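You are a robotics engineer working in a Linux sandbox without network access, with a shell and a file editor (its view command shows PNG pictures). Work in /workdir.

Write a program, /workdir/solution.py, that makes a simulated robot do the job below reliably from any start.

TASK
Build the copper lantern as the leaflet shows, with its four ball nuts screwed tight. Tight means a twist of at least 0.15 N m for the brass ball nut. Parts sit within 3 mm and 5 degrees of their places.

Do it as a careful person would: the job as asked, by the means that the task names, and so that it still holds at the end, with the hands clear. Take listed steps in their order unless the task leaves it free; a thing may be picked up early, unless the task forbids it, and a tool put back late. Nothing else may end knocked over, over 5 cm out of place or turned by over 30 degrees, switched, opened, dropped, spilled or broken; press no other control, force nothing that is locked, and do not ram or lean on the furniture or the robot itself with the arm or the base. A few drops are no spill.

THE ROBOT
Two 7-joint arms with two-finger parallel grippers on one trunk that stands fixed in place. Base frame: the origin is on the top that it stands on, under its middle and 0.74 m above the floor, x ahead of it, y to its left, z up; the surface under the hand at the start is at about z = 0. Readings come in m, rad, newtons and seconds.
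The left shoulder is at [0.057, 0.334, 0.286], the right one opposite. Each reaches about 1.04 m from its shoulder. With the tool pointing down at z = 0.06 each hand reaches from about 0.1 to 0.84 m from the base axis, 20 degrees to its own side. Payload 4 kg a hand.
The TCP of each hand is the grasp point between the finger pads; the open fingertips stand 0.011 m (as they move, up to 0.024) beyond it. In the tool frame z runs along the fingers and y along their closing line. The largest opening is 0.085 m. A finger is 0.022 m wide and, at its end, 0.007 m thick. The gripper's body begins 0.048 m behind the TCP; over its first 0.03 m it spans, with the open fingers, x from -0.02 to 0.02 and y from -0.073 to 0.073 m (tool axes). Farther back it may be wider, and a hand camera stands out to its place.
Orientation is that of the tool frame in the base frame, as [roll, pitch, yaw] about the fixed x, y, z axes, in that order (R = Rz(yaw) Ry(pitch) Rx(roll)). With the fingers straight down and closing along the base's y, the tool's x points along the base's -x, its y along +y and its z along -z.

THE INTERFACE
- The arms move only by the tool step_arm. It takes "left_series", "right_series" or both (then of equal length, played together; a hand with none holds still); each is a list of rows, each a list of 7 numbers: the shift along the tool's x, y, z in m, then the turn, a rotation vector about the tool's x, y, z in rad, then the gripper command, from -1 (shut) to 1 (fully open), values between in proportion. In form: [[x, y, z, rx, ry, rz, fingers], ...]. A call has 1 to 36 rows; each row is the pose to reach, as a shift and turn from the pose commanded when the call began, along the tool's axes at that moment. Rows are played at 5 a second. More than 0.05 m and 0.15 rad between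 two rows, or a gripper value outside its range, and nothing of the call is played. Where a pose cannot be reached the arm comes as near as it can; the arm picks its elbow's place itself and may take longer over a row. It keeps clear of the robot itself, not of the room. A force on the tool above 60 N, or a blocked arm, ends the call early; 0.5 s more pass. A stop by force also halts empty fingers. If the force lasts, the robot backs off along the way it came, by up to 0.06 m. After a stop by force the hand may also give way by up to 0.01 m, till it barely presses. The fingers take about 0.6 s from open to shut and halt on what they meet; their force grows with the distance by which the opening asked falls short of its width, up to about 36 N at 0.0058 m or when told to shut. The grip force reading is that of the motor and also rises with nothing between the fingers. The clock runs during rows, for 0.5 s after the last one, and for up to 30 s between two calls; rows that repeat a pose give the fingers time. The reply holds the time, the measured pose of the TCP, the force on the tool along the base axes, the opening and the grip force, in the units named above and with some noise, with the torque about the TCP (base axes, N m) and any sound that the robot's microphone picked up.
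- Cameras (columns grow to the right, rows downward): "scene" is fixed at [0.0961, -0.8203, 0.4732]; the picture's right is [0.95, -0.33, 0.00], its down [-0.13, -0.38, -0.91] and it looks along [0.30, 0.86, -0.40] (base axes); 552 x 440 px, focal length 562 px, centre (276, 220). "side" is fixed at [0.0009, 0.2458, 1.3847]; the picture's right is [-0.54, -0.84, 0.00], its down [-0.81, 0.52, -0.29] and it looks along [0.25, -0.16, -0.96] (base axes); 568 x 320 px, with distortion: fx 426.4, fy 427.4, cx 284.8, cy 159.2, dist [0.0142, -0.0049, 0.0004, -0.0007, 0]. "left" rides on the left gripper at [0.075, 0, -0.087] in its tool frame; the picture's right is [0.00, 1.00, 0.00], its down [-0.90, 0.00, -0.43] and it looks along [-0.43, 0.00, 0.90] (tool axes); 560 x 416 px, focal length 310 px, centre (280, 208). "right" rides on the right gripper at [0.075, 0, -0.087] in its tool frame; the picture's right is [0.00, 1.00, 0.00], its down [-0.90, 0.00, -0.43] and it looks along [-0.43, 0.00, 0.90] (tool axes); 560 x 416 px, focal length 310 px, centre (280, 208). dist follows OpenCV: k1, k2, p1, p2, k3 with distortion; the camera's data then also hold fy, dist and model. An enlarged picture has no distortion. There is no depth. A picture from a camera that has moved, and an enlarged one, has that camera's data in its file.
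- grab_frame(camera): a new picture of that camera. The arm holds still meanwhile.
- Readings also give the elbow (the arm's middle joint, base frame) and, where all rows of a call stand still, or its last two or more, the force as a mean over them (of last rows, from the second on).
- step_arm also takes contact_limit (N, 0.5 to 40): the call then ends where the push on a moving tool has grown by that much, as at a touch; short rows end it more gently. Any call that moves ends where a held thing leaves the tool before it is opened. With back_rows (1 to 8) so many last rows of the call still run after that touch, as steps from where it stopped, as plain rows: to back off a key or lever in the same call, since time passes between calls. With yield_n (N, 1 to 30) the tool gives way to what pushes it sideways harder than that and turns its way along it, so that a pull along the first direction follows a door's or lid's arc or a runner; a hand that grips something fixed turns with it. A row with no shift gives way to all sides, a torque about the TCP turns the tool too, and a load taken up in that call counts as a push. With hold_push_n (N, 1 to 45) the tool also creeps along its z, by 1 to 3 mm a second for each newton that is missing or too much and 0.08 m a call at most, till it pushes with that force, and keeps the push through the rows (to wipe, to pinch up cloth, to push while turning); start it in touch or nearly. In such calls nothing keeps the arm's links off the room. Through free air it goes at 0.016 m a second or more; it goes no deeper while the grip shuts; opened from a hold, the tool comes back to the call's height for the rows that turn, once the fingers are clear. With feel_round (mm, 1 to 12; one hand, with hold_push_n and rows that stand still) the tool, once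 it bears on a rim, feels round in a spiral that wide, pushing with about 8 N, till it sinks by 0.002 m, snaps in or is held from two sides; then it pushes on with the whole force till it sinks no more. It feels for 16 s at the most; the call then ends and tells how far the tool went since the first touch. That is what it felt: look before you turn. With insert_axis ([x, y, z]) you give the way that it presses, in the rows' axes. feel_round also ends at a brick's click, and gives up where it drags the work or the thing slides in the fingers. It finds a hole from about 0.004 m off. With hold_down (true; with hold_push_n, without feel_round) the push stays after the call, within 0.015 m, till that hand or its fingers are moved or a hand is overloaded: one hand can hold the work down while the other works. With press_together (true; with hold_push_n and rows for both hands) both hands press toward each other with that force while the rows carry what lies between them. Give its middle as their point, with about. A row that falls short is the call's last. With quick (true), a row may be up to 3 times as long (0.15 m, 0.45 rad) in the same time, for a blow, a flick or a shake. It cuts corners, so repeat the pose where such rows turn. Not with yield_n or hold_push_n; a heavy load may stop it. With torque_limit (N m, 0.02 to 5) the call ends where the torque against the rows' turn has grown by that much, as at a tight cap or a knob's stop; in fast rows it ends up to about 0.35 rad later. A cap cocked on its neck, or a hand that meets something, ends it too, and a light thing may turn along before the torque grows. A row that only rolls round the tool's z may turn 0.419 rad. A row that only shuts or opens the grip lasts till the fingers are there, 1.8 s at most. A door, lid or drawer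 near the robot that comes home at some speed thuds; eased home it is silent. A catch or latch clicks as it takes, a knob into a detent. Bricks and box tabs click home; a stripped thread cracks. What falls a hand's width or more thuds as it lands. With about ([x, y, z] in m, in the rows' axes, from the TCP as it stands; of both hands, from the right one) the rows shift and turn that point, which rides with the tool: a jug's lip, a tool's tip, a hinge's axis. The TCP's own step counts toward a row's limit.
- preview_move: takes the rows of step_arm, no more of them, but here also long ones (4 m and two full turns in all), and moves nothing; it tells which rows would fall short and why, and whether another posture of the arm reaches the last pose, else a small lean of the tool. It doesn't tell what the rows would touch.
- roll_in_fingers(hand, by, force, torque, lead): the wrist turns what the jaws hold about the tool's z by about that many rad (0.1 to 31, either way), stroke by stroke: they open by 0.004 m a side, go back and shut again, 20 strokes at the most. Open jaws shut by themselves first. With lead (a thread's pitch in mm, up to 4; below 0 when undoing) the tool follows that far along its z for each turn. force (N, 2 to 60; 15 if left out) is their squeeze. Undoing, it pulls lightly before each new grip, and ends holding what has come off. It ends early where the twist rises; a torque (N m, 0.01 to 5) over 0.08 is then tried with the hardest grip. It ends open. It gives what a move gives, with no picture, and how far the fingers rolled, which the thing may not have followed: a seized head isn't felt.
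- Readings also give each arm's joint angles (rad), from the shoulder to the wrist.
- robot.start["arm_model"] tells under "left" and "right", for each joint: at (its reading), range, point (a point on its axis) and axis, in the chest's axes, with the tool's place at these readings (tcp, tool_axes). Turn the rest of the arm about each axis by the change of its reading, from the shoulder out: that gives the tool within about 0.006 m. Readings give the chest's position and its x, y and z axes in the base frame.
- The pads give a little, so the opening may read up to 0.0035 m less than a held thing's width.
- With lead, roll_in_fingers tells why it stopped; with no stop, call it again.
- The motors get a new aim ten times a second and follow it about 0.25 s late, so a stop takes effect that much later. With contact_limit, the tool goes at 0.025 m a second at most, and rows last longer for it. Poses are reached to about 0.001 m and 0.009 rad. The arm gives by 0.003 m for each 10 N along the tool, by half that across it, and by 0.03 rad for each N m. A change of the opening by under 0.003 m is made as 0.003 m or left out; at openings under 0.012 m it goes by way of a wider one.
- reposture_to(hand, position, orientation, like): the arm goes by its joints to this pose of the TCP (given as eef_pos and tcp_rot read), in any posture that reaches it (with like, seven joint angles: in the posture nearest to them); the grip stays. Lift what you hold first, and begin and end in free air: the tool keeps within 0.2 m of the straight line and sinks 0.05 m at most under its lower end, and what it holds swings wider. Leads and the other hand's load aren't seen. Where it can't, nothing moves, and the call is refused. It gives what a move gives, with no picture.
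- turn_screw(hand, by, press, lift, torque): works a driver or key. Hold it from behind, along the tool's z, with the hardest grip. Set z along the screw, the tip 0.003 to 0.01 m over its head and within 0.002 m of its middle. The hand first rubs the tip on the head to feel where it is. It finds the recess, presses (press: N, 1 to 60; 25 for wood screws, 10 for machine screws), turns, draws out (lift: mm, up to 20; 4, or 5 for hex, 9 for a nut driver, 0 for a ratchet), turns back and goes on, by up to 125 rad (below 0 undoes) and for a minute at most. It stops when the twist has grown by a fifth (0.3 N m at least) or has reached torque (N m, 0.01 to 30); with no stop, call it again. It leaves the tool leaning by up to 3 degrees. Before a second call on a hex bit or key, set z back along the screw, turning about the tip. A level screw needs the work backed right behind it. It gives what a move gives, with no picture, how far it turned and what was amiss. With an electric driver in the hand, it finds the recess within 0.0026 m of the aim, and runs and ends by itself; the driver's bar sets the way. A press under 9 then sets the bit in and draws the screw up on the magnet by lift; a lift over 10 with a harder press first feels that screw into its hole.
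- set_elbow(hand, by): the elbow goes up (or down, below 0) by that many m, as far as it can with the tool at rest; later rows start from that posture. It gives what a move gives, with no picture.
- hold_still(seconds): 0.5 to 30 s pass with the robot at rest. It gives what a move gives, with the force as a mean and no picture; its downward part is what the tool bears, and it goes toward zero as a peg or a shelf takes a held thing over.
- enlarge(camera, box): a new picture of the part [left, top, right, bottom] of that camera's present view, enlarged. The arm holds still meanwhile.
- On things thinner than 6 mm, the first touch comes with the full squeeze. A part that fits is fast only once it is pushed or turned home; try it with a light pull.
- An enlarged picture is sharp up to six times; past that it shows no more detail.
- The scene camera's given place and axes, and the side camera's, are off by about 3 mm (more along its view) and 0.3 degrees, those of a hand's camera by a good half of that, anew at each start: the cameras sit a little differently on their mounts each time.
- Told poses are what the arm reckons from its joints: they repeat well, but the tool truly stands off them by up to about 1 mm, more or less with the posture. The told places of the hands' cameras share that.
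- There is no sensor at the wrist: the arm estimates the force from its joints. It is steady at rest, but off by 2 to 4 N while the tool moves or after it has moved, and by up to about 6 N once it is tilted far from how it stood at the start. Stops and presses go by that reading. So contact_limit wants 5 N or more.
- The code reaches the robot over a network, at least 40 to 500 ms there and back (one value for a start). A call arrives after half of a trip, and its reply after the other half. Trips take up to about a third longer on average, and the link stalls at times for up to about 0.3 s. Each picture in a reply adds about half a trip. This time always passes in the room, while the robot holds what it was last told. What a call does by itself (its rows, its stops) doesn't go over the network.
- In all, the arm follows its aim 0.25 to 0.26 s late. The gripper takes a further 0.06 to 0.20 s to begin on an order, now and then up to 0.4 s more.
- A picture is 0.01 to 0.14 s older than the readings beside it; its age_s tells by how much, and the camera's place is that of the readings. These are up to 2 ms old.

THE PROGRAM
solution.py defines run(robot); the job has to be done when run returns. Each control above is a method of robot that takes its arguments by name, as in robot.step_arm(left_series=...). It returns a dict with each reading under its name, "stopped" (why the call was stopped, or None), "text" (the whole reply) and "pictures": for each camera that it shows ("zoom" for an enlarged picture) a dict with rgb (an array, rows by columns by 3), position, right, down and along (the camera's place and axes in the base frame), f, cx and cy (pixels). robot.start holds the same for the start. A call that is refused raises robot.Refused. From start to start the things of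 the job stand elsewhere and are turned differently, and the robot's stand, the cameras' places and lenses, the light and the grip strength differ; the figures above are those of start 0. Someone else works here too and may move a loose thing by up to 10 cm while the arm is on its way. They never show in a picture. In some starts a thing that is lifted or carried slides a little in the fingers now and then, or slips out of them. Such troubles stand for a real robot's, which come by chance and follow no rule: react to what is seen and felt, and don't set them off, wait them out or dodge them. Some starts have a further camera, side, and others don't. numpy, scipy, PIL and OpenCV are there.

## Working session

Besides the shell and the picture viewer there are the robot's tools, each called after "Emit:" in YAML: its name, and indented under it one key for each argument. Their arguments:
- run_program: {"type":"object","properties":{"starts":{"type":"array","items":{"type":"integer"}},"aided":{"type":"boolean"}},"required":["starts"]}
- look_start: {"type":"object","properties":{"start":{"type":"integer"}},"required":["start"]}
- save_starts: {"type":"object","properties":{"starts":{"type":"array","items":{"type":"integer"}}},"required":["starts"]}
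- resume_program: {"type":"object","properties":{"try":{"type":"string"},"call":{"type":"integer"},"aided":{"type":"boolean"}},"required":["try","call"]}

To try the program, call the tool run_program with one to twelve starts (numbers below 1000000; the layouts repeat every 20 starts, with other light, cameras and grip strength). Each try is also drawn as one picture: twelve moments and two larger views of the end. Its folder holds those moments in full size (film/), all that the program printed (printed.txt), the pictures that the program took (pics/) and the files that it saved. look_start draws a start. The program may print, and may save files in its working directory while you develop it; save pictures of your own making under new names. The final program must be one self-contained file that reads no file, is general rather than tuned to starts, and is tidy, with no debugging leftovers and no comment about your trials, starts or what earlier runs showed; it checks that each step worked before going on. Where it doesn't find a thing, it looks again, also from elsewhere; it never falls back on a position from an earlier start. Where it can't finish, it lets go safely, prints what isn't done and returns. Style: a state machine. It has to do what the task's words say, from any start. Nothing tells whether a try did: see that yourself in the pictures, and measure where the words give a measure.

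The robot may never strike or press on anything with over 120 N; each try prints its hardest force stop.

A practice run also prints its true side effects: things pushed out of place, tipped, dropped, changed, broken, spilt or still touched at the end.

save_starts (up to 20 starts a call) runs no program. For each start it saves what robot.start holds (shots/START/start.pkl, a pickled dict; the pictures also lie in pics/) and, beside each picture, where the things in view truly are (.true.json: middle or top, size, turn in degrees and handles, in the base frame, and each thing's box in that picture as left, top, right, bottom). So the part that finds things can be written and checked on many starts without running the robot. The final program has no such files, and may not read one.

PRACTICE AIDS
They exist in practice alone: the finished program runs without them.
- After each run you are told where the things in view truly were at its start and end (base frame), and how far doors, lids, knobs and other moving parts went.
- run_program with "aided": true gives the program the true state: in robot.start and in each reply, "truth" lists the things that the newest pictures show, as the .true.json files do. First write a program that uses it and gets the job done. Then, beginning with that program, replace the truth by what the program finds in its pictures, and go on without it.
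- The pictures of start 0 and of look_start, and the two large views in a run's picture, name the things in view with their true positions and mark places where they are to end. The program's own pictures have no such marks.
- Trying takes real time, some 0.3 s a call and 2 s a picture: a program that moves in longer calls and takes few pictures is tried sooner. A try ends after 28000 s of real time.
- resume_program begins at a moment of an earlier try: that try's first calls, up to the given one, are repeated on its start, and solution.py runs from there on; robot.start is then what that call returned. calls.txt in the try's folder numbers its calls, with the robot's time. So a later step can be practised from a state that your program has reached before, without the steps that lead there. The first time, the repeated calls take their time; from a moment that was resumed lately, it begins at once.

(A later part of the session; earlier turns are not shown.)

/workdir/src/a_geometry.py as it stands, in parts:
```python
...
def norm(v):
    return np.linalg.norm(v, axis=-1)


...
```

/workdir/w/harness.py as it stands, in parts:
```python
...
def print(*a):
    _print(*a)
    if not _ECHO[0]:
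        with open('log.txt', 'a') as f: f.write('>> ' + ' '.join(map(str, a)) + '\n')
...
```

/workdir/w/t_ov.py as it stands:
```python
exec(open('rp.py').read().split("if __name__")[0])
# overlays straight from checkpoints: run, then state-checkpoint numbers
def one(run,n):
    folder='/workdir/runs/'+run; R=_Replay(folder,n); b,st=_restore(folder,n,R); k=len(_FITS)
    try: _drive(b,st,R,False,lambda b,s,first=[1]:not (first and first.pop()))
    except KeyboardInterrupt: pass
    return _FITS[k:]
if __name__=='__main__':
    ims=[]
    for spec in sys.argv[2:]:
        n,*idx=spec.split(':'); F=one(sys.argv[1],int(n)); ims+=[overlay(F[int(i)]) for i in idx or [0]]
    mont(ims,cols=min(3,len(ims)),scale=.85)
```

Emit:
run_program:
  starts: [10,11,12,13,14,15,16,17,18,19,22,23]
  aided: true

```text
start 10: the program ran to its end; ended at 1088 s after 499 calls; force stops 0; side effects: none; picture: runs/017_start10/film.png
truly, at the start (base frame, m): lantern base middle [0.275, -0.012, 0.073], turned 167.0 degrees; copper candle holder middle [0.511, -0.265, 0.018], turned 1.0 degrees; white tea light middle [0.405, -0.107, 0.01], turned -109.0 degrees; copper post middle [0.307, 0.27, 0.06], turned -91.0 degrees; amber pane middle [0.194, -0.179, 0.061], turned 29.0 degrees; copper post middle [0.306, 0.218, 0.06], turned -91.0 degrees; amber pane middle [0.218, -0.22, 0.061], turned 29.0 degrees; copper post middle [0.306, 0.166, 0.06], turned -91.0 degrees; amber pane middle [0.241, -0.262, 0.061], turned 29.0 degrees; copper post middle [0.305, 0.114, 0.06], turned -91.0 degrees; amber pane middle [0.265, -0.304, 0.061], turned 29.0 degrees; walnut top frame middle [0.421, 0.225, 0.017], turned -87.0 degrees; copper pyramid roof middle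 [0.43, 0.009, 0.037], turned -150.0 degrees; brass ball nut middle [0.397, 0.347, 0.012], turned -91.0 degrees; brass ball nut middle [0.087, 0.227, 0.012], turned 56.0 degrees; brass ball nut middle [0.116, 0.146, 0.012], turned -62.0 degrees
truly, at the end (base frame, m): lantern base middle [0.275, -0.011, 0.073], turned 167.0 degrees; copper candle holder middle [0.275, -0.011, 0.038], turned 3.0 degrees; white tea light middle [0.275, -0.01, 0.057], turned -107.0 degrees; copper post middle [0.314, -0.074, 0.076], turned -88.0 degrees; amber pane middle [0.287, 0.039, 0.069], turned -14.0 degrees; copper post middle [0.212, -0.05, 0.076], turned -88.0 degrees; amber pane middle [0.263, -0.062, 0.069], turned -14.0 degrees; copper post middle [0.338, 0.028, 0.076], turned -89.0 degrees; amber pane middle [0.326, -0.023, 0.069], turned 76.0 degrees; copper post middle [0.237, 0.051, 0.076], turned -88.0 degrees; amber pane middle [0.225, 0.001, 0.069], turned 76.0 degrees; walnut top frame middle [0.276, -0.011, 0.131], turned -103.0 degrees; copper pyramid roof middle [0.276, -0.011, 0.166], turned 167.0 degrees; brass ball nut middle [0.314, -0.074, 0.154], turned 153.0 degrees; brass ball nut middle [0.338, 0.027, 0.154], turned 47.0 degrees; brass ball nut middle [0.213, -0.05, 0.154], turned -120.0 degrees
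SURVEY: the lantern base was not found
The lantern is built.

start 11: the program ran to its end; ended at 1227 s after 490 calls; force stops 0; side effects: none; picture: runs/017_start11/film.png
truly, at the start (base frame, m): lantern base middle [0.197, 0.046, 0.073], turned 128.0 degrees; copper candle holder middle [0.274, -0.139, 0.018], turned -112.0 degrees; white tea light middle [0.318, -0.247, 0.01], turned 103.0 degrees; copper post middle [0.351, 0.398, 0.06], turned -94.0 degrees; amber pane middle [0.469, -0.01, 0.061], turned -3.0 degrees; copper post middle [0.347, 0.346, 0.06], turned -94.0 degrees; amber pane middle [0.467, -0.058, 0.061], turned -3.0 degrees; copper post middle [0.343, 0.294, 0.06], turned -94.0 degrees; amber pane middle [0.464, -0.106, 0.061], turned -3.0 degrees; copper post middle [0.339, 0.242, 0.06], turned -94.0 degrees; amber pane middle [0.462, -0.153, 0.061], turned -3.0 degrees; walnut top frame middle [0.471, 0.267, 0.017], turned -93.0 degrees; copper pyramid roof middle [0.448, -0.347, 0.037], turned -102.0 degrees; brass ball nut middle [0.589, 0.338, 0.012], turned 17.0 degrees; brass ball nut middle [0.19, 0.461, 0.012], turned -153.0 degrees; brass ball nut middle [0.38, 0.125, 0.012], turned -5.0 degrees
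truly, at the end (base frame, m): lantern base middle [0.197, 0.047, 0.073], turned 127.0 degrees; copper candle holder middle [0.197, 0.047, 0.038], turned -120.0 degrees; white tea light middle [0.198, 0.046, 0.057], turned 96.0 degrees; copper post middle [0.125, 0.056, 0.076], turned -112.0 degrees; amber pane middle [0.165, 0.088, 0.069], turned 38.0 degrees; copper post middle [0.187, -0.026, 0.076], turned -97.0 degrees; amber pane middle [0.228, 0.006, 0.069], turned 37.0 degrees; copper post middle [0.27, 0.037, 0.076], turned -98.0 degrees; amber pane middle [0.156, 0.015, 0.069], turned -53.0 degrees; copper post middle [0.207, 0.12, 0.076], turned -97.0 degrees; amber pane middle [0.238, 0.079, 0.069], turned -53.0 degrees; walnut top frame middle [0.197, 0.047, 0.131], turned -52.0 degrees; copper pyramid roof middle [0.197, 0.048, 0.166], turned -143.0 degrees; brass ball nut middle [0.27, 0.037, 0.154], turned -168.0 degrees; brass ball nut middle [0.207, 0.12, 0.154], turned 83.0 degrees; brass ball nut middle [0.187, -0.026, 0.154], turned -69.0 degrees
The lantern is built.

start 12: the program ran to its end; ended at 1003 s after 457 calls; force stops 0; side effects: none; picture: runs/017_start12/film.png
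truly, at the start (base frame, m): lantern base middle [0.382, -0.125, 0.073], turned -39.0 degrees; copper candle holder middle [0.276, -0.534, 0.018], turned -95.0 degrees; white tea light middle [0.154, -0.225, 0.01], turned 69.0 degrees; copper post middle [0.352, 0.173, 0.06], turned -90.0 degrees; amber pane middle [0.333, -0.272, 0.061], turned 4.0 degrees; copper post middle [0.352, 0.121, 0.06], turned -90.0 degrees; amber pane middle [0.336, -0.319, 0.061], turned 4.0 degrees; copper post middle [0.352, 0.069, 0.06], turned -90.0 degrees; amber pane middle [0.339, -0.367, 0.061], turned 4.0 degrees; copper post middle [0.352, 0.017, 0.06], turned -90.0 degrees; amber pane middle [0.342, -0.415, 0.061], turned 4.0 degrees; walnut top frame middle [0.469, 0.062, 0.017], turned -82.0 degrees; copper pyramid roof middle [0.482, -0.336, 0.037], turned -82.0 degrees; brass ball nut middle [0.19, 0.066, 0.012], turned -121.0 degrees; brass ball nut middle [0.232, -0.227, 0.012], turned 158.0 degrees; brass ball nut middle [0.172, -0.125, 0.012], turned 150.0 degrees
truly, at the end (base frame, m): lantern base middle [0.382, -0.126, 0.073], turned -39.0 degrees; copper candle holder middle [0.382, -0.126, 0.038], turned -89.0 degrees; white tea light middle [0.383, -0.125, 0.057], turned 75.0 degrees; copper post middle [0.456, -0.118, 0.076], turned -84.0 degrees; amber pane middle [0.342, -0.093, 0.069], turned 51.0 degrees; copper post middle [0.375, -0.052, 0.076], turned -84.0 degrees; amber pane middle [0.423, -0.159, 0.069], turned 51.0 degrees; copper post middle [0.309, -0.133, 0.076], turned -84.0 degrees; amber pane middle [0.35, -0.166, 0.069], turned -39.0 degrees; copper post middle [0.39, -0.199, 0.076], turned -84.0 degrees; amber pane middle [0.415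, -0.085, 0.069], turned -39.0 degrees; walnut top frame middle [0.382, -0.125, 0.131], turned -39.0 degrees; copper pyramid roof middle [0.383, -0.125, 0.166], turned -39.0 degrees; brass ball nut middle [0.309, -0.133, 0.154], turned -173.0 degrees; brass ball nut middle [0.375, -0.052, 0.154], turned 107.0 degrees; brass ball nut middle [0.455, -0.118, 0.154], turned 23.0 degrees
The lantern is built.

start 13: the program ran to its end; ended at 1237 s after 557 calls; force stops 0; side effects: none; picture: runs/017_start13/film.png
truly, at the start (base frame, m): lantern base middle [0.354, 0.052, 0.073], turned -178.0 degrees; copper candle holder middle [0.124, -0.182, 0.018], turned 101.0 degrees; white tea light middle [0.294, -0.391, 0.01], turned 128.0 degrees; copper post middle [0.305, 0.326, 0.06], turned -93.0 degrees; amber pane middle [0.383, -0.09, 0.061], turned -21.0 degrees; copper post middle [0.302, 0.274, 0.06], turned -93.0 degrees; amber pane middle [0.366, -0.135, 0.061], turned -21.0 degrees; copper post middle [0.299, 0.222, 0.06], turned -93.0 degrees; amber pane middle [0.349, -0.18, 0.061], turned -21.0 degrees; copper post middle [0.296, 0.17, 0.06], turned -93.0 degrees; amber pane middle [0.332, -0.225, 0.061], turned -21.0 degrees; walnut top frame middle [0.447, 0.213, 0.017], turned -88.0 degrees; copper pyramid roof middle [0.559, -0.322, 0.037], turned 29.0 degrees; brass ball nut middle [0.426, 0.42, 0.012], turned -138.0 degrees; brass ball nut middle [0.122, 0.266, 0.012], turned 129.0 degrees; brass ball nut middle [0.089, -0.043, 0.012], turned -70.0 degrees
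truly, at the end (base frame, m): lantern base middle [0.354, 0.052, 0.073], turned -178.0 degrees; copper candle holder middle [0.355, 0.052, 0.038], turned 103.0 degrees; white tea light middle [0.355, 0.052, 0.057], turned 131.0 degrees; copper post middle [0.406, 0.106, 0.076], turned -88.0 degrees; amber pane middle [0.353, 0.104, 0.069], turned 2.0 degrees; copper post middle [0.408, 0.002, 0.076], turned -88.0 degrees; amber pane middle [0.356, 0.0, 0.069], turned 2.0 degrees; copper post middle [0.304, -0.001, 0.076], turned -88.0 degrees; amber pane middle [0.406, 0.054, 0.069], turned -88.0 degrees; copper post middle [0.302, 0.102, 0.076], turned -88.0 degrees; amber pane middle [0.303, 0.051, 0.069], turned -88.0 degrees; walnut top frame middle [0.355, 0.052, 0.131], turned -89.0 degrees; copper pyramid roof middle [0.355, 0.052, 0.166], turned 2.0 degrees; brass ball nut middle [0.408, 0.002, 0.154], turned 122.0 degrees; brass ball nut middle [0.301, 0.103, 0.154], turned -150.0 degrees; brass ball nut middle [0.304, -0.001, 0.154], turned 40.0 degrees
The lantern is built.

start 14: the program ran to its end; ended at 1151 s after 485 calls; force stops 0; side effects: none; picture: runs/017_start14/film.png
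truly, at the start (base frame, m): lantern base middle [0.195, -0.168, 0.073], turned -78.0 degrees; copper candle holder middle [0.014, -0.209, 0.018], turned -90.0 degrees; white tea light middle [0.099, -0.456, 0.01], turned 131.0 degrees; copper post middle [0.256, 0.167, 0.06], turned -93.0 degrees; amber pane middle [0.232, -0.296, 0.061], turned 2.0 degrees; copper post middle [0.253, 0.115, 0.06], turned -93.0 degrees; amber pane middle [0.233, -0.344, 0.061], turned 2.0 degrees; copper post middle [0.251, 0.064, 0.06], turned -93.0 degrees; amber pane middle [0.235, -0.392, 0.061], turned 2.0 degrees; copper post middle [0.248, 0.012, 0.06], turned -93.0 degrees; amber pane middle [0.237, -0.44, 0.061], turned 2.0 degrees; walnut top frame middle [0.363, 0.055, 0.017], turned -91.0 degrees; copper pyramid roof middle [0.351, -0.252, 0.037], turned 176.0 degrees; brass ball nut middle [0.123, 0.16, 0.012], turned 22.0 degrees; brass ball nut middle [0.353, -0.103, 0.012], turned -168.0 degrees; brass ball nut middle [0.203, 0.019, 0.022], turned 35.0 degrees
truly, at the end (base frame, m): lantern base middle [0.195, -0.168, 0.073], turned -78.0 degrees; copper candle holder middle [0.196, -0.168, 0.038], turned -123.0 degrees; copper post middle [0.134, -0.128, 0.076], turned -92.0 degrees; amber pane middle [0.184, -0.118, 0.069], turned 12.0 degrees; copper post middle [0.155, -0.23, 0.076], turned -2.0 degrees; amber pane middle [0.145, -0.18, 0.069], turned 102.0 degrees; copper post middle [0.236, -0.106, 0.076], turned -93.0 degrees; amber pane middle [0.247, -0.158, 0.069], turned 102.0 degrees; copper post middle [0.257, -0.209, 0.076], turned -93.0 degrees; amber pane middle [0.206, -0.219, 0.069], turned 12.0 degrees; walnut top frame middle [0.196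, -0.168, 0.131], turned -168.0 degrees; copper pyramid roof middle [0.196, -0.168, 0.166], turned -168.0 degrees; brass ball nut middle [0.235, -0.107, 0.154], turned -22.0 degrees; brass ball nut middle [0.134, -0.128, 0.154], turned 132.0 degrees; brass ball nut middle [0.155, -0.23, 0.154], turned -27.0 degrees; brass ball nut middle [0.257, -0.208, 0.154], turned -51.0 degrees
The lantern is built.

start 15: the program ran to its end; ended at 1206 s after 510 calls; force stops 0; side effects: none; picture: runs/017_start15/film.png
truly, at the start (base frame, m): lantern base middle [0.243, -0.079, 0.073], turned -87.0 degrees; copper candle holder middle [0.503, -0.256, 0.018], turned 54.0 degrees; white tea light middle [0.593, -0.332, 0.01], turned 161.0 degrees; copper post middle [0.352, 0.273, 0.06], turned -90.0 degrees; amber pane middle [0.296, -0.242, 0.061], turned 11.0 degrees; copper post middle [0.352, 0.221, 0.06], turned -90.0 degrees; amber pane middle [0.305, -0.289, 0.061], turned 11.0 degrees; copper post middle [0.352, 0.169, 0.06], turned -90.0 degrees; amber pane middle [0.314, -0.336, 0.061], turned 11.0 degrees; copper post middle [0.352, 0.117, 0.06], turned -90.0 degrees; amber pane middle [0.323, -0.383, 0.061], turned 11.0 degrees; walnut top frame middle [0.494, 0.137, 0.017], turned -96.0 degrees; copper pyramid roof middle [0.492, -0.141, 0.037], turned 171.0 degrees; brass ball nut middle [0.13, 0.105, 0.012], turned -70.0 degrees; brass ball nut middle [0.186, 0.26, 0.012], turned -40.0 degrees; brass ball nut middle [0.417, 0.299, 0.012], turned 45.0 degrees
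truly, at the end (base frame, m): lantern base middle [0.243, -0.079, 0.073], turned -87.0 degrees; copper candle holder middle [0.243, -0.078, 0.038], turned 53.0 degrees; white tea light middle [0.243, -0.078, 0.057], turned 163.0 degrees; copper post middle [0.292, -0.024, 0.076], turned -80.0 degrees; amber pane middle [0.191, -0.081, 0.069], turned 93.0 degrees; copper post middle [0.194, -0.133, 0.076], turned -87.0 degrees; amber pane middle [0.295, -0.076, 0.069], turned 93.0 degrees; copper post middle [0.298, -0.128, 0.076], turned -87.0 degrees; amber pane middle [0.24, -0.027, 0.069], turned 3.0 degrees; copper post middle [0.189, -0.03, 0.076], turned -87.0 degrees; amber pane middle [0.246, -0.13, 0.069], turned 3.0 degrees; walnut top frame middle [0.243, -0.078, 0.131], turned -87.0 degrees; copper pyramid roof middle [0.244, -0.078, 0.166], turned -177.0 degrees; brass ball nut middle [0.298, -0.128, 0.154], turned -124.0 degrees; brass ball nut middle [0.188, -0.03, 0.154], turned -96.0 degrees; brass ball nut middle [0.292, -0.024, 0.154], turned -39.0 degrees
GRASP: the ball nut is not where it was
The lantern is built.

start 16: the program ran to its end; ended at 988 s after 456 calls; force stops 0; side effects: none; picture: runs/017_start16/film.png
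truly, at the start (base frame, m): lantern base middle [0.335, -0.028, 0.073], turned 133.0 degrees; copper candle holder middle [0.535, -0.38, 0.018], turned -153.0 degrees; white tea light middle [0.33, -0.433, 0.01], turned -90.0 degrees; copper post middle [0.337, 0.283, 0.06], turned -88.0 degrees; amber pane middle [0.281, -0.208, 0.061], turned 15.0 degrees; copper post middle [0.339, 0.231, 0.06], turned -88.0 degrees; amber pane middle [0.293, -0.255, 0.061], turned 15.0 degrees; copper post middle [0.34, 0.179, 0.06], turned -88.0 degrees; amber pane middle [0.305, -0.301, 0.061], turned 15.0 degrees; copper post middle [0.342, 0.127, 0.06], turned -88.0 degrees; amber pane middle [0.317, -0.347, 0.061], turned 15.0 degrees; walnut top frame middle [0.468, 0.157, 0.017], turned -87.0 degrees; copper pyramid roof middle [0.495, -0.215, 0.037], turned 48.0 degrees; brass ball nut middle [0.527, 0.261, 0.012], turned 49.0 degrees; brass ball nut middle [0.277, 0.16, 0.022], turned 75.0 degrees; brass ball nut middle [0.507, -0.054, 0.012], turned -113.0 degrees
truly, at the end (base frame, m): lantern base middle [0.335, -0.028, 0.073], turned 133.0 degrees; copper candle holder middle [0.336, -0.028, 0.038], turned -155.0 degrees; white tea light middle [0.336, -0.028, 0.057], turned -93.0 degrees; copper post middle [0.338, 0.046, 0.076], turned -93.0 degrees; amber pane middle [0.373, 0.008, 0.069], turned -47.0 degrees; copper post middle [0.409, -0.03, 0.076], turned -93.0 degrees; amber pane middle [0.297, -0.063, 0.069], turned -47.0 degrees; copper post middle [0.262, -0.025, 0.076], turned -89.0 degrees; amber pane middle [0.371, -0.066, 0.069], turned 43.0 degrees; copper post middle [0.332, -0.101, 0.076], turned -93.0 degrees; amber pane middle [0.3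, 0.01, 0.069], turned 43.0 degrees; walnut top frame middle [0.335, -0.027, 0.131], turned -47.0 degrees; copper pyramid roof middle [0.334, -0.027, 0.166], turned 43.0 degrees; brass ball nut middle [0.338, 0.046, 0.154], turned 34.0 degrees; brass ball nut middle [0.332, -0.101, 0.154], turned 13.0 degrees; brass ball nut middle [0.409, -0.031, 0.154], turned -176.0 degrees
The lantern is built.

start 17: the program ran to its end; ended at 1050 s after 491 calls; force stops 0; side effects: none; picture: runs/017_start17/film.png
truly, at the start (base frame, m): lantern base middle [0.286, -0.023, 0.073], turned -34.0 degrees; copper candle holder middle [0.511, -0.362, 0.018], turned -76.0 degrees; white tea light middle [0.424, -0.379, 0.01], turned -95.0 degrees; copper post middle [0.257, 0.277, 0.06], turned -93.0 degrees; amber pane middle [0.292, -0.214, 0.061], turned 8.0 degrees; copper post middle [0.255, 0.225, 0.06], turned -93.0 degrees; amber pane middle [0.298, -0.262, 0.061], turned 8.0 degrees; copper post middle [0.252, 0.173, 0.06], turned -93.0 degrees; amber pane middle [0.305, -0.309, 0.061], turned 8.0 degrees; copper post middle [0.25, 0.122, 0.06], turned -93.0 degrees; amber pane middle [0.311, -0.357, 0.061], turned 8.0 degrees; walnut top frame middle [0.484, 0.173, 0.017], turned -87.0 degrees; copper pyramid roof middle [0.501, -0.182, 0.037], turned 21.0 degrees; brass ball nut middle [0.373, 0.183, 0.012], turned 140.0 degrees; brass ball nut middle [0.463, 0.308, 0.012], turned 169.0 degrees; brass ball nut middle [0.475, -0.05, 0.012], turned -77.0 degrees
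truly, at the end (base frame, m): lantern base middle [0.286, -0.023, 0.073], turned -34.0 degrees; copper candle holder middle [0.286, -0.023, 0.038], turned -80.0 degrees; white tea light middle [0.287, -0.023, 0.057], turned -83.0 degrees; copper post middle [0.3, -0.095, 0.076], turned -94.0 degrees; amber pane middle [0.257, -0.066, 0.069], turned -34.0 degrees; copper post middle [0.358, -0.009, 0.076], turned -94.0 degrees; amber pane middle [0.243, 0.006, 0.069], turned 56.0 degrees; copper post middle [0.214, -0.038, 0.076], turned -94.0 degrees; amber pane middle [0.329, -0.052, 0.069], turned 56.0 degrees; copper post middle [0.272, 0.049, 0.076], turned -95.0 degrees; amber pane middle [0.315, 0.02, 0.069], turned -34.0 degrees; walnut top frame middle [0.286, -0.023, 0.131], turned -124.0 degrees; copper pyramid roof middle [0.286, -0.023, 0.166], turned 56.0 degrees; brass ball nut middle [0.358, -0.009, 0.154], turned 32.0 degrees; brass ball nut middle [0.214, -0.037, 0.154], turned 47.0 degrees; brass ball nut middle [0.3, -0.095, 0.154], turned 87.0 degrees
GRASP: the ball nut is not where it was
The lantern is built.

start 18: the program ran to its end; ended at 1073 s after 509 calls; force stops 0; side effects: none; picture: runs/017_start18/film.png
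truly, at the start (base frame, m): lantern base middle [0.398, -0.018, 0.073], turned 170.0 degrees; copper candle holder middle [0.48, -0.148, 0.018], turned -179.0 degrees; white tea light middle [0.578, -0.368, 0.01], turned -148.0 degrees; copper post middle [0.352, 0.273, 0.06], turned -90.0 degrees; amber pane middle [0.342, -0.247, 0.061], turned 20.0 degrees; copper post middle [0.352, 0.221, 0.06], turned -90.0 degrees; amber pane middle [0.358, -0.292, 0.061], turned 20.0 degrees; copper post middle [0.352, 0.169, 0.06], turned -90.0 degrees; amber pane middle [0.375, -0.337, 0.061], turned 20.0 degrees; copper post middle [0.352, 0.117, 0.06], turned -90.0 degrees; amber pane middle [0.391, -0.382, 0.061], turned 20.0 degrees; walnut top frame middle [0.47, 0.159, 0.017], turned -96.0 degrees; copper pyramid roof middle [0.196, -0.149, 0.037], turned -102.0 degrees; brass ball nut middle [0.1, 0.156, 0.012], turned -26.0 degrees; brass ball nut middle [0.237, 0.339, 0.012], turned 156.0 degrees; brass ball nut middle [0.134, 0.051, 0.012], turned -6.0 degrees
truly, at the end (base frame, m): lantern base middle [0.398, -0.017, 0.073], turned 170.0 degrees; copper candle holder middle [0.398, -0.016, 0.038], turned -174.0 degrees; white tea light middle [0.399, -0.016, 0.057], turned -133.0 degrees; copper post middle [0.356, 0.043, 0.076], turned -85.0 degrees; amber pane middle [0.407, 0.034, 0.069], turned -10.0 degrees; copper post middle [0.457, 0.025, 0.076], turned -86.0 degrees; amber pane middle [0.389, -0.068, 0.069], turned -10.0 degrees; copper post middle [0.337, -0.059, 0.076], turned -85.0 degrees; amber pane middle [0.449, -0.026, 0.069], turned 80.0 degrees; copper post middle [0.44, -0.077, 0.076], turned -85.0 degrees; amber pane middle [0.347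, -0.008, 0.069], turned 80.0 degrees; walnut top frame middle [0.398, -0.017, 0.131], turned -100.0 degrees; copper pyramid roof middle [0.397, -0.018, 0.166], turned -100.0 degrees; brass ball nut middle [0.44, -0.077, 0.154], turned -78.0 degrees; brass ball nut middle [0.458, 0.025, 0.154], turned -61.0 degrees; brass ball nut middle [0.338, -0.059, 0.154], turned -75.0 degrees
GRASP: the tea light is not where it was
The lantern is built.

start 19: the program ran to its end; ended at 1031 s after 506 calls; force stops 0; side effects: none; picture: runs/017_start19/film.png
truly, at the start (base frame, m): lantern base middle [0.325, 0.094, 0.073], turned -90.0 degrees; copper candle holder middle [0.461, -0.187, 0.018], turned 80.0 degrees; white tea light middle [0.217, -0.276, 0.01], turned 179.0 degrees; copper post middle [0.356, 0.365, 0.06], turned -92.0 degrees; amber pane middle [0.275, -0.056, 0.061], turned -27.0 degrees; copper post middle [0.353, 0.313, 0.06], turned -92.0 degrees; amber pane middle [0.253, -0.098, 0.061], turned -27.0 degrees; copper post middle [0.351, 0.261, 0.06], turned -92.0 degrees; amber pane middle [0.231, -0.141, 0.061], turned -27.0 degrees; copper post middle [0.349, 0.209, 0.06], turned -92.0 degrees; amber pane middle [0.209, -0.183, 0.061], turned -27.0 degrees; walnut top frame middle [0.466, 0.247, 0.017], turned -89.0 degrees; copper pyramid roof middle [0.513, -0.308, 0.037], turned 102.0 degrees; brass ball nut middle [0.149, 0.225, 0.012], turned 72.0 degrees; brass ball nut middle [0.43, 0.438, 0.012], turned -13.0 degrees; brass ball nut middle [0.433, 0.039, 0.012], turned -165.0 degrees
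truly, at the end (base frame, m): lantern base middle [0.326, 0.094, 0.073], turned -90.0 degrees; copper candle holder middle [0.326, 0.095, 0.038], turned 90.0 degrees; white tea light middle [0.326, 0.094, 0.057], turned 179.0 degrees; copper post middle [0.274, 0.043, 0.076], turned -90.0 degrees; amber pane middle [0.326, 0.042, 0.069], turned 0.0 degrees; copper post middle [0.378, 0.147, 0.076], turned -90.0 degrees; amber pane middle [0.326, 0.147, 0.069], turned 0.0 degrees; copper post middle [0.378, 0.043, 0.076], turned -90.0 degrees; amber pane middle [0.378, 0.095, 0.069], turned -90.0 degrees; copper post middle [0.274, 0.147, 0.076], turned -90.0 degrees; amber pane middle [0.274, 0.095, 0.069], turned -90.0 degrees; walnut top frame middle [0.326, 0.095, 0.131], turned -90.0 degrees; copper pyramid roof middle [0.326, 0.095, 0.166], turned 90.0 degrees; brass ball nut middle [0.378, 0.042, 0.154], turned 61.0 degrees; brass ball nut middle [0.378, 0.146, 0.154], turned -101.0 degrees; brass ball nut middle [0.274, 0.147, 0.154], turned 154.0 degrees
GRASP: the candle holder is not where it was
The lantern is built.

start 22: the program ran to its end; ended at 1130 s after 539 calls; force stops 0; side effects: none; picture: runs/017_start22/film.png
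truly, at the start (base frame, m): lantern base middle [0.379, 0.06, 0.073], turned -91.0 degrees; copper candle holder middle [0.486, -0.174, 0.018], turned 124.0 degrees; white tea light middle [0.291, -0.357, 0.01], turned 109.0 degrees; copper post middle [0.373, 0.392, 0.06], turned -92.0 degrees; amber pane middle [0.212, 0.001, 0.061], turned 4.0 degrees; copper post middle [0.371, 0.34, 0.06], turned -92.0 degrees; amber pane middle [0.216, -0.047, 0.061], turned 4.0 degrees; copper post middle [0.37, 0.288, 0.06], turned -92.0 degrees; amber pane middle [0.22, -0.095, 0.061], turned 4.0 degrees; copper post middle [0.369, 0.236, 0.06], turned -92.0 degrees; amber pane middle [0.223, -0.142, 0.061], turned 4.0 degrees; walnut top frame middle [0.476, 0.268, 0.017], turned -89.0 degrees; copper pyramid roof middle [0.486, -0.374, 0.037], turned -120.0 degrees; brass ball nut middle [0.297, 0.304, 0.022], turned 110.0 degrees; brass ball nut middle [0.493, 0.416, 0.012], turned 169.0 degrees; brass ball nut middle [0.17, 0.332, 0.012], turned 25.0 degrees
truly, at the end (base frame, m): lantern base middle [0.379, 0.06, 0.073], turned -91.0 degrees; copper candle holder middle [0.379, 0.06, 0.038], turned 123.0 degrees; white tea light middle [0.379, 0.06, 0.057], turned 109.0 degrees; copper post middle [0.431, 0.111, 0.076], turned -91.0 degrees; amber pane middle [0.378, 0.008, 0.069], turned -1.0 degrees; copper post middle [0.43, 0.007, 0.076], turned -90.0 degrees; amber pane middle [0.431, 0.059, 0.069], turned 89.0 degrees; copper post middle [0.327, 0.112, 0.076], turned -90.0 degrees; amber pane middle [0.327, 0.061, 0.069], turned 89.0 degrees; copper post middle [0.326, 0.008, 0.076], turned -90.0 degrees; amber pane middle [0.379, 0.112, 0.069], turned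 -1.0 degrees; walnut top frame middle [0.379, 0.06, 0.131], turned -91.0 degrees; copper pyramid roof middle [0.379, 0.06, 0.166], turned -91.0 degrees; brass ball nut middle [0.328, 0.113, 0.154], turned 50.0 degrees; brass ball nut middle [0.432, 0.111, 0.154], turned 81.0 degrees; brass ball nut middle [0.43, 0.007, 0.154], turned 12.0 degrees
CHECK: the pane sits 3 mm off its place
The lantern is built.

start 23: the program ran to its end; ended at 1257 s after 580 calls; force stops 0; side effects: none; picture: runs/017_start23/film.png
truly, at the start (base frame, m): lantern base middle [0.262, -0.222, 0.073], turned -91.0 degrees; copper candle holder middle [0.423, -0.663, 0.018], turned -8.0 degrees; white tea light middle [0.539, -0.62, 0.01], turned -50.0 degrees; copper post middle [0.294, 0.055, 0.06], turned -97.0 degrees; amber pane middle [0.248, -0.354, 0.061], turned 7.0 degrees; copper post middle [0.287, 0.003, 0.06], turned -97.0 degrees; amber pane middle [0.253, -0.401, 0.061], turned 7.0 degrees; copper post middle [0.281, -0.049, 0.06], turned -97.0 degrees; amber pane middle [0.259, -0.449, 0.061], turned 7.0 degrees; copper post middle [0.274, -0.1, 0.06], turned -97.0 degrees; amber pane middle [0.264, -0.496, 0.061], turned 7.0 degrees; walnut top frame middle [0.41, -0.003, 0.017], turned -96.0 degrees; copper pyramid roof middle [0.428, -0.519, 0.037], turned 157.0 degrees; brass ball nut middle [0.097, -0.254, 0.012], turned 146.0 degrees; brass ball nut middle [0.202, -0.093, 0.022], turned -89.0 degrees; brass ball nut middle [0.155, -0.248, 0.012], turned -90.0 degrees
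truly, at the end (base frame, m): lantern base middle [0.262, -0.223, 0.073], turned -91.0 degrees; copper candle holder middle [0.262, -0.223, 0.038], turned -54.0 degrees; copper post middle [0.313, -0.276, 0.076], turned -91.0 degrees; amber pane middle [0.21, -0.222, 0.069], turned 89.0 degrees; copper post middle [0.208, -0.274, 0.076], turned -91.0 degrees; amber pane middle [0.26, -0.275, 0.069], turned -1.0 degrees; copper post middle [0.315, -0.172, 0.076], turned -92.0 degrees; amber pane middle [0.314, -0.224, 0.069], turned 89.0 degrees; copper post middle [0.211, -0.17, 0.076], turned -90.0 degrees; amber pane middle [0.263, -0.171, 0.069], turned -1.0 degrees; walnut top frame middle [0.262, -0.223, 0.131], turned -91.0 degrees; copper pyramid roof middle [0.262, -0.222, 0.166], turned 179.0 degrees; brass ball nut middle [0.315, -0.172, 0.154], turned -152.0 degrees; brass ball nut middle [0.211, -0.17, 0.154], turned 122.0 degrees; brass ball nut middle [0.313, -0.276, 0.154], turned -43.0 degrees; brass ball nut middle [0.209, -0.274, 0.154], turned 65.0 degrees
CHECK: the pane sits 2 mm off its place
CHECK: the pane sits 3 mm off its place
APPROACH: left arm: the arm fell short
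The lantern is built.
```

```bash
cd /workdir/w; cat > st.py <<'EOF'
"""margins from the logs of a batch"""
import sys,re,glob,numpy as np,collections
S=collections.defaultdict(list); T=collections.defaultdict(list); O=collections.defaultdict(list); C=[]
for f in sorted(sum((glob.glob('/workdir/runs/%s*/log.txt'%a) for a in sys.argv[1:]),[])):
    run=f.split('/')[-2]; st=part=None; k=0
    for l in open(f):
        m=re.match(r'#(\d+) t=\d+ (\w+) ?(.*)',l)
        if m:
            st=m[2]; n=m[1]; k=0
            if st=='APPROACH':
                q=re.match(r'(.*) (left|right) cost (\S+) lean (\S+) (staging)?',m[3]); part=q[1]
                if float(q[3])>4 or q[5] or abs(float(q[4]))>0: C.append('%s #%s %s'%(run,n,m[3]))
            continue
        m=re.match(r'\s+#(\d+) (fit|locate) (.*) ([\d.]+)/(\d+) d \[(.*?)\] \[(.*?)\]',l)
        if m and st!='SURVEY': S[st,part,k,m[3]].append((float(m[4]),int(m[5]),np.array(m[6].split(),float),run,m[1])); k+=1
        m=re.match(r'\s+touched (\w+) at (\S+)',l)
        if m: T[part].append((float(m[2]),run,n))
        m=re.match(r'\s+off \[(.*)\] (\S+)',l)
        if m: O[part].append((np.linalg.norm(np.array(m[1].split(),float)),float(m[2]),run,n))
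for key,v in sorted(S.items(),key=lambda kv:(kv[0][1],kv[0][0],kv[0][2])):
    if key[0]=='CHECK' and key[2]>1 or key[0]=='ALIGN' and key[2]==1: continue
    v.sort(key=lambda x:x[0]); d=np.array([x[2] for x in v]); print(*key,'n',len(v),'min',' '.join('%.2f/%d(%s#%s)'%(x[0],x[1],x[3][9:],x[4]) for x in v[:2]),'med %.2f'%np.median([x[0] for x in v]),'maxd',np.abs(d).max(0).round(1))
for p,v in T.items(): v.sort(); print('touch',p,v[0],'med',v[len(v)//2][0],v[-1])
for p,v in O.items(): v.sort(); print('off',p,'med %.1f'%v[len(v)//2][0],['%.1f t%.1f %s#%s'%(x[0],x[1],x[2][9:],x[3]) for x in v[-3:]])
print(*C,sep='\n')
EOF
python3 st.py 017
```

```text
ALIGN ball nut 0 ball nut n 60 min 0.55/77(23#520) 0.75/74(13#399) med 0.94 maxd [1.8 0.3 0.9]
ALIGN ball nut 2 ball nut n 60 min 0.64/81(23#520) 0.74/78(23#472) med 0.93 maxd [0.2 0.1 0.5]
ALIGN ball nut 3 lantern n 48 min 0.69/461(11#385) 0.72/381(12#374) med 0.80 maxd [1.8 0.9 1.4]
APPROACH ball nut 0 ball nut n 63 min 0.89/153(12#341) 0.91/154(22#468) med 0.94 maxd [3.5 3.9 1. ]
CHECK ball nut 0 lantern n 48 min 0.68/363(23#396) 0.72/409(23#505) med 0.82 maxd [1.2 1.2 0.8]
CHECK ball nut 1 ball nut n 48 min 0.85/145(17#468) 0.85/146(22#418) med 0.93 maxd [1.2 0.8 0.8]
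GRASP ball nut 0 ball nut n 62 min 0.09/143(15#395) 0.12/142(17#372) med 0.95 maxd [4.9 2.2 0.8]
INSERT ball nut 0 lantern n 48 min 0.66/331(22#413) 0.69/361(15#482) med 0.78 maxd [0.6 0.8 0.9]
ALIGN candle holder 0 candle holder n 12 min 0.88/107(17#55) 0.90/111(23#59) med 0.96 maxd [0.2 0.2 0.3]
ALIGN candle holder 2 candle holder n 12 min 0.86/113(17#55) 0.89/125(23#59) med 0.94 maxd [0. 0. 0.]
ALIGN candle holder 3 lantern n 12 min 0.90/376(22#56) 0.92/374(13#56) med 0.97 maxd [1.  1.2 0.2]
ALIGN candle holder 4 lantern n 12 min 0.82/197(18#60) 0.83/199(10#81) med 0.88 maxd [0.6 0.5 1.2]
APPROACH candle holder 0 candle holder n 13 min 0.92/132(17#46) 0.94/131(11#46) med 0.95 maxd [1.4 0.7 0.3]
CHECK candle holder 0 lantern n 12 min 0.92/382(22#68) 0.94/380(13#68) med 0.96 maxd [0.4 0.5 0.4]
CHECK candle holder 1 candle holder n 12 min 0.96/128(19#97) 0.97/128(22#69) med 0.98 maxd [0.6 0.6 0.2]
GRASP candle holder 0 candle holder n 13 min 0.10/156(19#52) 0.86/160(17#50) med 0.92 maxd [2.7 0.8 0.3]
INSERT candle holder 0 lantern n 12 min 0.80/196(10#84) 0.85/194(12#67) med 0.88 maxd [0.6 0.2 1.1]
ALIGN pane 0 pane n 48 min 0.06/42(18#324) 0.67/42(18#296) med 0.94 maxd [1.9 0.  1. ]
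ALIGN pane 2 pane n 48 min 0.85/76(15#211) 0.85/78(16#258) med 0.96 maxd [0.1 0.7 0.1]
ALIGN pane 3 lantern n 48 min 0.72/503(22#325) 0.74/519(10#317) med 0.83 maxd [1.5 1.5 0.6]
ALIGN pane 4 lantern n 48 min 0.69/377(19#272) 0.70/384(22#305) med 0.83 maxd [0.8 0.7 0.7]
APPROACH pane 0 pane n 48 min 0.93/116(14#255) 0.95/120(13#288) med 0.98 maxd [1.2 2.4 1. ]
CHECK pane 0 lantern n 51 min 0.69/617(22#335) 0.69/620(22#344) med 0.83 maxd [0.7 0.6 0.8]
CHECK pane 1 pane n 51 min 0.84/86(17#312) 0.84/87(19#280) med 0.96 maxd [0.6 1.4 0.7]
GRASP pane 0 pane n 48 min 0.90/116(15#206) 0.91/106(11#237) med 0.97 maxd [2.3 1.4 1. ]
INSERT pane 0 lantern n 48 min 0.72/270(10#328) 0.73/395(19#275) med 0.81 maxd [0.8 0.5 0.6]
ALIGN post 0 post n 48 min 0.86/66(22#132) 0.87/70(17#184) med 0.94 maxd [0.7 0.4 0.4]
ALIGN post 2 post n 48 min 0.80/112(22#132) 0.87/112(22#183) med 0.94 maxd [0.1 0.1 0.1]
ALIGN post 3 lantern n 48 min 0.80/499(23#196) 0.81/484(22#211) med 0.89 maxd [0.9 1.7 0.5]
APPROACH post 0 post n 48 min 0.92/152(23#186) 0.93/152(15#129) med 0.96 maxd [1.1 1.  0.4]
CHECK post 0 lantern n 48 min 0.80/580(13#204) 0.80/496(22#224) med 0.89 maxd [0.6 0.4 0.6]
CHECK post 1 post n 48 min 0.87/158(17#125) 0.88/160(17#147) med 0.95 maxd [1.  0.8 0.7]
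GRASP post 0 post n 48 min 0.87/153(17#107) 0.88/152(23#190) med 0.94 maxd [0.6 0.8 1. ]
INSERT post 0 lantern n 48 min 0.66/227(23#203) 0.75/194(22#142) med 0.89 maxd [0.8 0.7 0.7]
ALIGN roof 0 roof n 12 min 0.87/89(14#472) 0.90/84(23#565) med 0.94 maxd [1.2 0.4 0.2]
ALIGN roof 2 roof n 12 min 0.89/144(15#499) 0.92/145(14#472) med 0.95 maxd [0.3 0.3 0.2]
ALIGN roof 3 lantern n 12 min 0.79/354(12#446) 0.84/361(14#473) med 0.88 maxd [1.7 1.6 1. ]
APPROACH roof 0 roof n 12 min 0.94/258(12#436) 0.95/257(17#471) med 0.97 maxd [1.4 1.  0.4]
CHECK roof 0 lantern n 12 min 0.84/321(14#483) 0.85/295(15#508) med 0.90 maxd [0.6 0.4 0.6]
CHECK roof 1 roof n 12 min 0.94/215(12#456) 0.94/215(17#490) med 0.97 maxd [0.9 0.8 0.6]
GRASP roof 0 roof n 12 min 0.92/176(13#536) 0.92/179(19#486) med 0.95 maxd [1.2 0.4 0.7]
INSERT roof 0 lantern n 12 min 0.81/273(15#504) 0.86/263(17#485) med 0.87 maxd [1.4 0.6 0.8]
ALIGN tea light 0 tea light n 15 min 0.94/66(14#86) 0.95/63(10#102) med 0.99 maxd [1.5 0.2 1.2]
ALIGN tea light 2 tea light n 15 min 0.92/76(14#86) 0.95/70(10#102) med 0.98 maxd [0.2 0.  0.2]
ALIGN tea light 3 lantern n 12 min 0.85/402(18#109) 0.91/393(13#105) med 0.92 maxd [1.3 0.6 0.3]
ALIGN tea light 4 lantern n 12 min 0.86/253(18#114) 0.88/257(22#109) med 0.92 maxd [0.4 0.4 0.7]
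APPROACH tea light 0 tea light n 16 min 0.92/108(19#102) 0.93/108(17#76) med 0.97 maxd [1.4 1.5 0.7]
CHECK tea light 0 lantern n 12 min 0.87/427(18#121) 0.90/425(10#116) med 0.92 maxd [0.4 0.6 0.4]
CHECK tea light 1 tea light n 12 min 0.89/84(10#117) 0.98/84(16#93) med 1.00 maxd [0.7 0.7 1.9]
GRASP tea light 0 tea light n 16 min 0.17/104(18#75) 0.92/108(11#78) med 0.96 maxd [1.2 4.4 0.6]
INSERT tea light 0 lantern n 12 min 0.80/244(22#113) 0.85/244(18#117) med 0.90 maxd [0.3 0.4 0.7]
ALIGN top frame 0 top frame n 12 min 0.86/83(23#357) 0.88/82(10#345) med 0.94 maxd [0.7 0.3 1.2]
ALIGN top frame 2 top frame n 12 min 0.78/130(10#345) 0.85/134(22#357) med 0.88 maxd [0.1 0.2 0.4]
ALIGN top frame 3 lantern n 12 min 0.70/396(22#358) 0.73/401(18#351) med 0.83 maxd [1.4 0.8 0.9]
APPROACH top frame 0 top frame n 12 min 0.84/282(22#349) 0.90/282(18#341) med 0.93 maxd [0.7 1.3 0.5]
CHECK top frame 0 lantern n 12 min 0.76/226(22#368) 0.80/229(23#371) med 0.86 maxd [0.7 0.6 0.3]
CHECK top frame 1 top frame n 12 min 0.92/217(23#372) 0.93/223(11#347) med 0.95 maxd [0.9 0.9 0.3]
GRASP top frame 0 top frame n 12 min 0.84/162(23#351) 0.90/161(22#353) med 0.93 maxd [0.5 0.5 0.5]
INSERT top frame 0 lantern n 12 min 0.69/161(22#364) 0.75/166(23#367) med 0.84 maxd [1.2 0.6 0.6]
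touch candle holder (-1.2, '017_start18', '61') med -0.6 (-0.1, '017_start12', '65')
touch tea light (-2.2, '017_start19', '117') med -0.8 (0.5, '017_start14', '91')
touch post (-0.6, '017_start16', '184') med -0.1 (0.6, '017_start14', '188')
touch pane (-0.8, '017_start10', '242') med 0.2 (4.1, '017_start18', '249')
touch top frame (-1.0, '017_start23', '365') med 0.7 (1.3, '017_start13', '354')
touch ball nut (-1.3, '017_start18', '425') med -0.5 (0.9, '017_start11', '365')
touch roof (-0.1, '017_start12', '449') med 0.6 (0.8, '017_start22', '531')
off candle holder med 0.4 ['0.6 t0.2 14#68', '0.7 t0.1 16#65', '0.8 t0.1 18#66']
off tea light med 0.8 ['1.0 t0.2 13#118', '1.0 t0.1 18#120', '2.0 t1.7 16#91']
off post med 0.5 ['0.9 t0.2 13#228', '1.0 t0.2 10#218', '1.0 t0.1 10#144']
off pane med 0.5 ['1.9 t2.3 23#295', '2.8 t1.5 23#332', '2.9 t3.2 22#334']
off top frame med 0.8 ['1.0 t0.2 17#339', '1.0 t0.2 23#370', '1.1 t0.2 11#345']
off ball nut med 0.9 ['1.4 t0.1 15#386', '1.4 t0.5 10#428', '1.5 t0.4 14#381']
off roof med 0.7 ['0.9 t0.1 15#507', '1.0 t0.1 12#454', '1.2 t0.0 16#452']
017_start10 #306 pane right cost 0.7 lean -10  [ 264.36 -303.49    5.84]
017_start10 #431 ball nut right cost 5.8 lean -10 staging [ 86.34 227.83   0.9 ]
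017_start11 #398 ball nut left cost 5.7 lean 0  [591.39 337.51   0.15]
017_start11 #424 ball nut left cost 6.5 lean -20 staging [190.48 461.06  -0.51]
017_start13 #71 tea light right cost 5.7 lean -10 staging [ 293.36 -390.3     0.65]
017_start13 #387 ball nut right cost 6.5 lean -20 staging [121.93 265.98   0.24]
017_start13 #441 ball nut left cost 7.5 lean 20 staging [ 88.27 -44.19   0.04]
017_start13 #482 ball nut left cost 8.3 lean -20 staging [492.62 -50.24  -0.18]
017_start14 #73 tea light right cost 7.1 lean -30 staging [  98.86 -456.05   -0.17]
017_start14 #253 pane right cost 1.5 lean -10  [ 236.87 -440.23    5.59]
017_start14 #282 pane right cost 1.6 lean -10  [ 234.77 -392.47    5.68]
017_start14 #308 pane right cost 1.5 lean -10  [ 232.87 -344.61    5.76]
017_start15 #442 ball nut right cost 7.1 lean -10 staging [40.55 83.06 -0.56]
017_start18 #433 ball nut right cost 5.9 lean -10 staging [237.58 338.04   0.25]
017_start19 #432 ball nut right cost 7.2 lean -10 staging [432.97  38.61   0.15]
017_start22 #70 tea light right cost 5.7 lean -10 staging [ 290.41 -356.89    0.41]
017_start22 #419 ball nut right cost 5.8 lean -10 staging [169.1  330.66   0.4 ]
017_start22 #466 ball nut left cost 15.4 lean 10 staging [524.64  83.67   0.34]
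017_start23 #48 candle holder right cost 1.0 lean -10  [ 422.74 -661.87   -0.2 ]
017_start23 #269 pane right cost 1.4 lean -10  [ 252.78 -399.33    6.03]
017_start23 #307 pane right cost 1.0 lean -10  [ 247.4  -352.22    6.21]
017_start23 #429 ball nut left cost 7.4 lean -20 staging [  96.35 -252.1    -0.12]
017_start23 #461 ball nut right cost 8.8 lean -30 staging [  96.54 -253.48    0.04]
017_start23 #509 ball nut right cost 9.2 lean -40 staging [ 154.09 -248.11    0.9 ]
```

```bash
cd /workdir/w; cat t_slide.py; python3 t_slide.py 016_start{8,9} 017_start{10..19} 017_start2{2,3} 2>&1 | tail -30; python3 t_seat.py pane 017_start{10..19} 017_start2{2,3} | grep "t[1-9]" | cut -c1-200
```

```text
exec(open('t_ov.py').read().split("\nif __name__")[0])
NAMES={HOLDER:'holder',TEA_LIGHT:'light',POST:'post',PANE:'pane',FRAME:'frame',NUT:'nut',ROOF:'roof'}
for run in sys.argv[1:]:
    folder='/workdir/runs/'+run; R=_Replay(folder,0); out=[]
    for f in sorted(glob.glob(folder+'/ck/*_ALIGN.pkl')):
        n=int(os.path.basename(f)[:4]); b,s=_load(f,R); arm=b.plan.arm; sh=b.plan.job.shape
        r=R.items.get(n+1,(0,{}))[1]
        if not r.get('truth'): continue
        want=apply(arm.at@inv(b.plan.grip),UP*{NUT:.0115,TEA_LIGHT:.0095}.get(sh,sh.height/2))
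        ts=[t for t in r['truth'] if t['name'].endswith(NAMES[sh])]
        if not ts: continue
        t=min(ts,key=lambda t:norm(np.array(t['centre'])-want)); d=arm.at[:3,:3].T@(np.array(t['centre'])-want)*1e3
        if norm(d)>2.2 or t['tilt']>1: out.append('#%d %s (%.0f,%.0f,%.0f) t%d'%(n,NAMES[sh],*d,t['tilt']))
    g=[]
    for k in (3,5,20,22):
        ks=[j for j in sorted(R.items) if R.items[j][0]=='enlarge']; im=R.get(ks[{3:0,5:1,20:5,22:6}[k]])['pictures']['zoom']['rgb']; sm=cv2.GaussianBlur(im.astype(np.float32),(0,0),.8); p=(sm[:-3]+(sm[1:-2]+sm[2:-1])/2+sm[3:])/3; g.append(np.percentile(norm(p[:,1:]-p[:,:-1]),35))
    print(run,'grain',np.array(g),'|',' '.join(out))
016_start8 grain [0.66 0.69 0.62 0.68] | #369 nut (-176,-13,174) t0
016_start9 grain [0.49 0.53 1.01 1.08] | #316 pane (1,0,-5) t0 #429 nut (-74,-73,39) t0
017_start10 grain [0.76 0.77 0.71 0.73] | #416 nut (-101,28,33) t0
017_start11 grain [0.7  0.75 0.57 0.58] | #383 nut (-75,74,32) t0
017_start12 grain [0.56 0.55 0.65 0.74] | #348 nut (-157,-29,176) t0
017_start13 grain [0.52 0.48 0.54 0.56] | #491 nut (-66,-150,59) t0 #514 nut (51,90,33) t0
017_start14 grain [0.51 0.48 0.52 0.55] | #421 nut (-101,-27,32) t0
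017_start15 grain [0.71 0.73 0.6  0.64] | #429 nut (-100,-27,33) t0
017_start16 grain [0.5  0.55 0.73 0.8 ] | #341 nut (165,-85,164) t0
017_start17 grain [0.7  0.73 0.99 1.11] | #455 nut (-103,0,33) t0
017_start18 grain [0.66 0.67 0.66 0.72] | #295 pane (1,-0,5) t1 #323 pane (1,0,16) t0 #373 nut (-135,-176,174) t0
017_start19 grain [0.62 0.66 0.51 0.56] | #265 pane (-3,0,1) t0 #373 nut (77,140,175) t0
017_start22 grain [0.58 0.59 0.68 0.66] | #236 pane (-3,-1,1) t0 #476 nut (-115,-41,13) t0 #499 nut (75,-72,33) t0
017_start23 grain [0.69 0.63 0.82 0.94] | #382 nut (-37,46,175) t0 #471 nut (2,-0,-1) t0 #519 nut (2,-0,-1) t0
start10 [ 0 -1] #244 t0 (-0.1 -0.6)x72
start10 [0 1] #272 t0 (-0.4 -0.1)x64
start10 [-1  0] #299 t0 (0.2 -0.4)x56
start10 [1 0] #328 t0 (0.2 0.3)x48
start11 [1 0] #223 t0 (0.0 -0.3)x72
start11 [-1  0] #256 t0 (-0.4 -0.4)x64
start11 [ 0 -1] #288 t0 (0.1 -0.6)x56
start11 [0 1] #318 t0 (0.0 0.1)x48
start12 [0 1] #222 t0 (0.1 0.3)x69
start12 [ 0 -1] #248 t0 (-0.4 0.2)x61
start12 [-1  0] #277 t0 (-0.5 0.0)x53
start12 [1 0] #305 t0 (0.3 0.7)x45
start13 [ 0 -1] #252 t0 (-0.2 0.7)x78
start13 [0 1] #278 t0 (-0.2 -0.2)x70
start13 [-1  0] #308 t0 (0.0 -0.3)x62
start13 [1 0] #335 t1 (-1.0 -0.2)x1 #339 t0 (-0.2 0.4)x53
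start14 [-1  0] #245 t0 (-0.5 -0.2)x69
start14 [1 0] #276 t0 (0.1 0.1)x61
start14 [0 1] #302 t0 (0.3 0.9)x53
start14 [ 0 -1] #328 t0 (0.0 -0.7)x45
start15 [1 0] #223 t0 (-0.4 0.1)x83
start15 [-1  0] #253 t0 (0.1 0.4)x75
start15 [0 1] #281 t1 (0.1 -0.3)x1 #285 t0 (0.4 -0.3)x66
start15 [ 0 -1] #308 t1 (0.1 -0.3)x1 #312 t0 (-0.2 0.4)x58
start16 [1 0] #212 t0 (0.3 0.0)x69
start16 [-1  0] #239 t0 (-0.2 -0.1)x61
start16 [ 0 -1] #270 t0 (0.2 -0.4)x53
start16 [0 1] #299 t0 (-0.1 0.4)x45
start17 [0 1] #222 t0 (0.2 -0.3)x80
start17 [ 0 -1] #250 t0 (-0.3 0.9)x72
start17 [-1  0] #280 t0 (-0.2 -0.1)x64
start17 [1 0] #307 t0 (-0.4 0.3)x56
start18 [ 0 -1] #251 t0 (0.3 -0.1)x72
start18 [0 1] #279 t0 (-0.2 0.0)x64
start18 [-1  0] #307 t0 (-0.3 -0.4)x56
start18 [1 0] #332 t0 (0.1 0.2)x48
start19 [1 0] #249 t0 (0.0 -0.1)x72
start19 [-1  0] #275 t1 (-0.0 1.0)x1 #279 t0 (0.2 0.6)x63
start19 [0 1] #305 t0 (-0.0 -0.5)x56
start19 [ 0 -1] #332 t0 (-0.0 0.6)x48
start22 [1 0] #245 t0 (-0.0 -0.6)x77
start22 [-1  0] #277 t0 (-0.0 -0.9)x69
start22 [0 1] #308 t0 (0.0 0.1)x61
start22 [ 0 -1] #331 t0 (-0.0 -0.9)x1 #335 t3 (-3.0 -0.9)x2 #344 t0 (-0.0 -0.7)x50
start23 [-1  0] #234 t0 (-0.3 0.1)x89
start23 [0 1] #263 t0 (0.0 0.2)x81
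start23 [1 0] #292 t0 (0.0 0.1)x1 #296 t2 (-2.0 0.1)x2 #305 t0 (0.0 0.7)x70
start23 [ 0 -1] #329 t0 (0.0 0.1)x1 #333 t2 (2.0 0.1)x2 #342 t0 (-0.0 -0.5)x60
```

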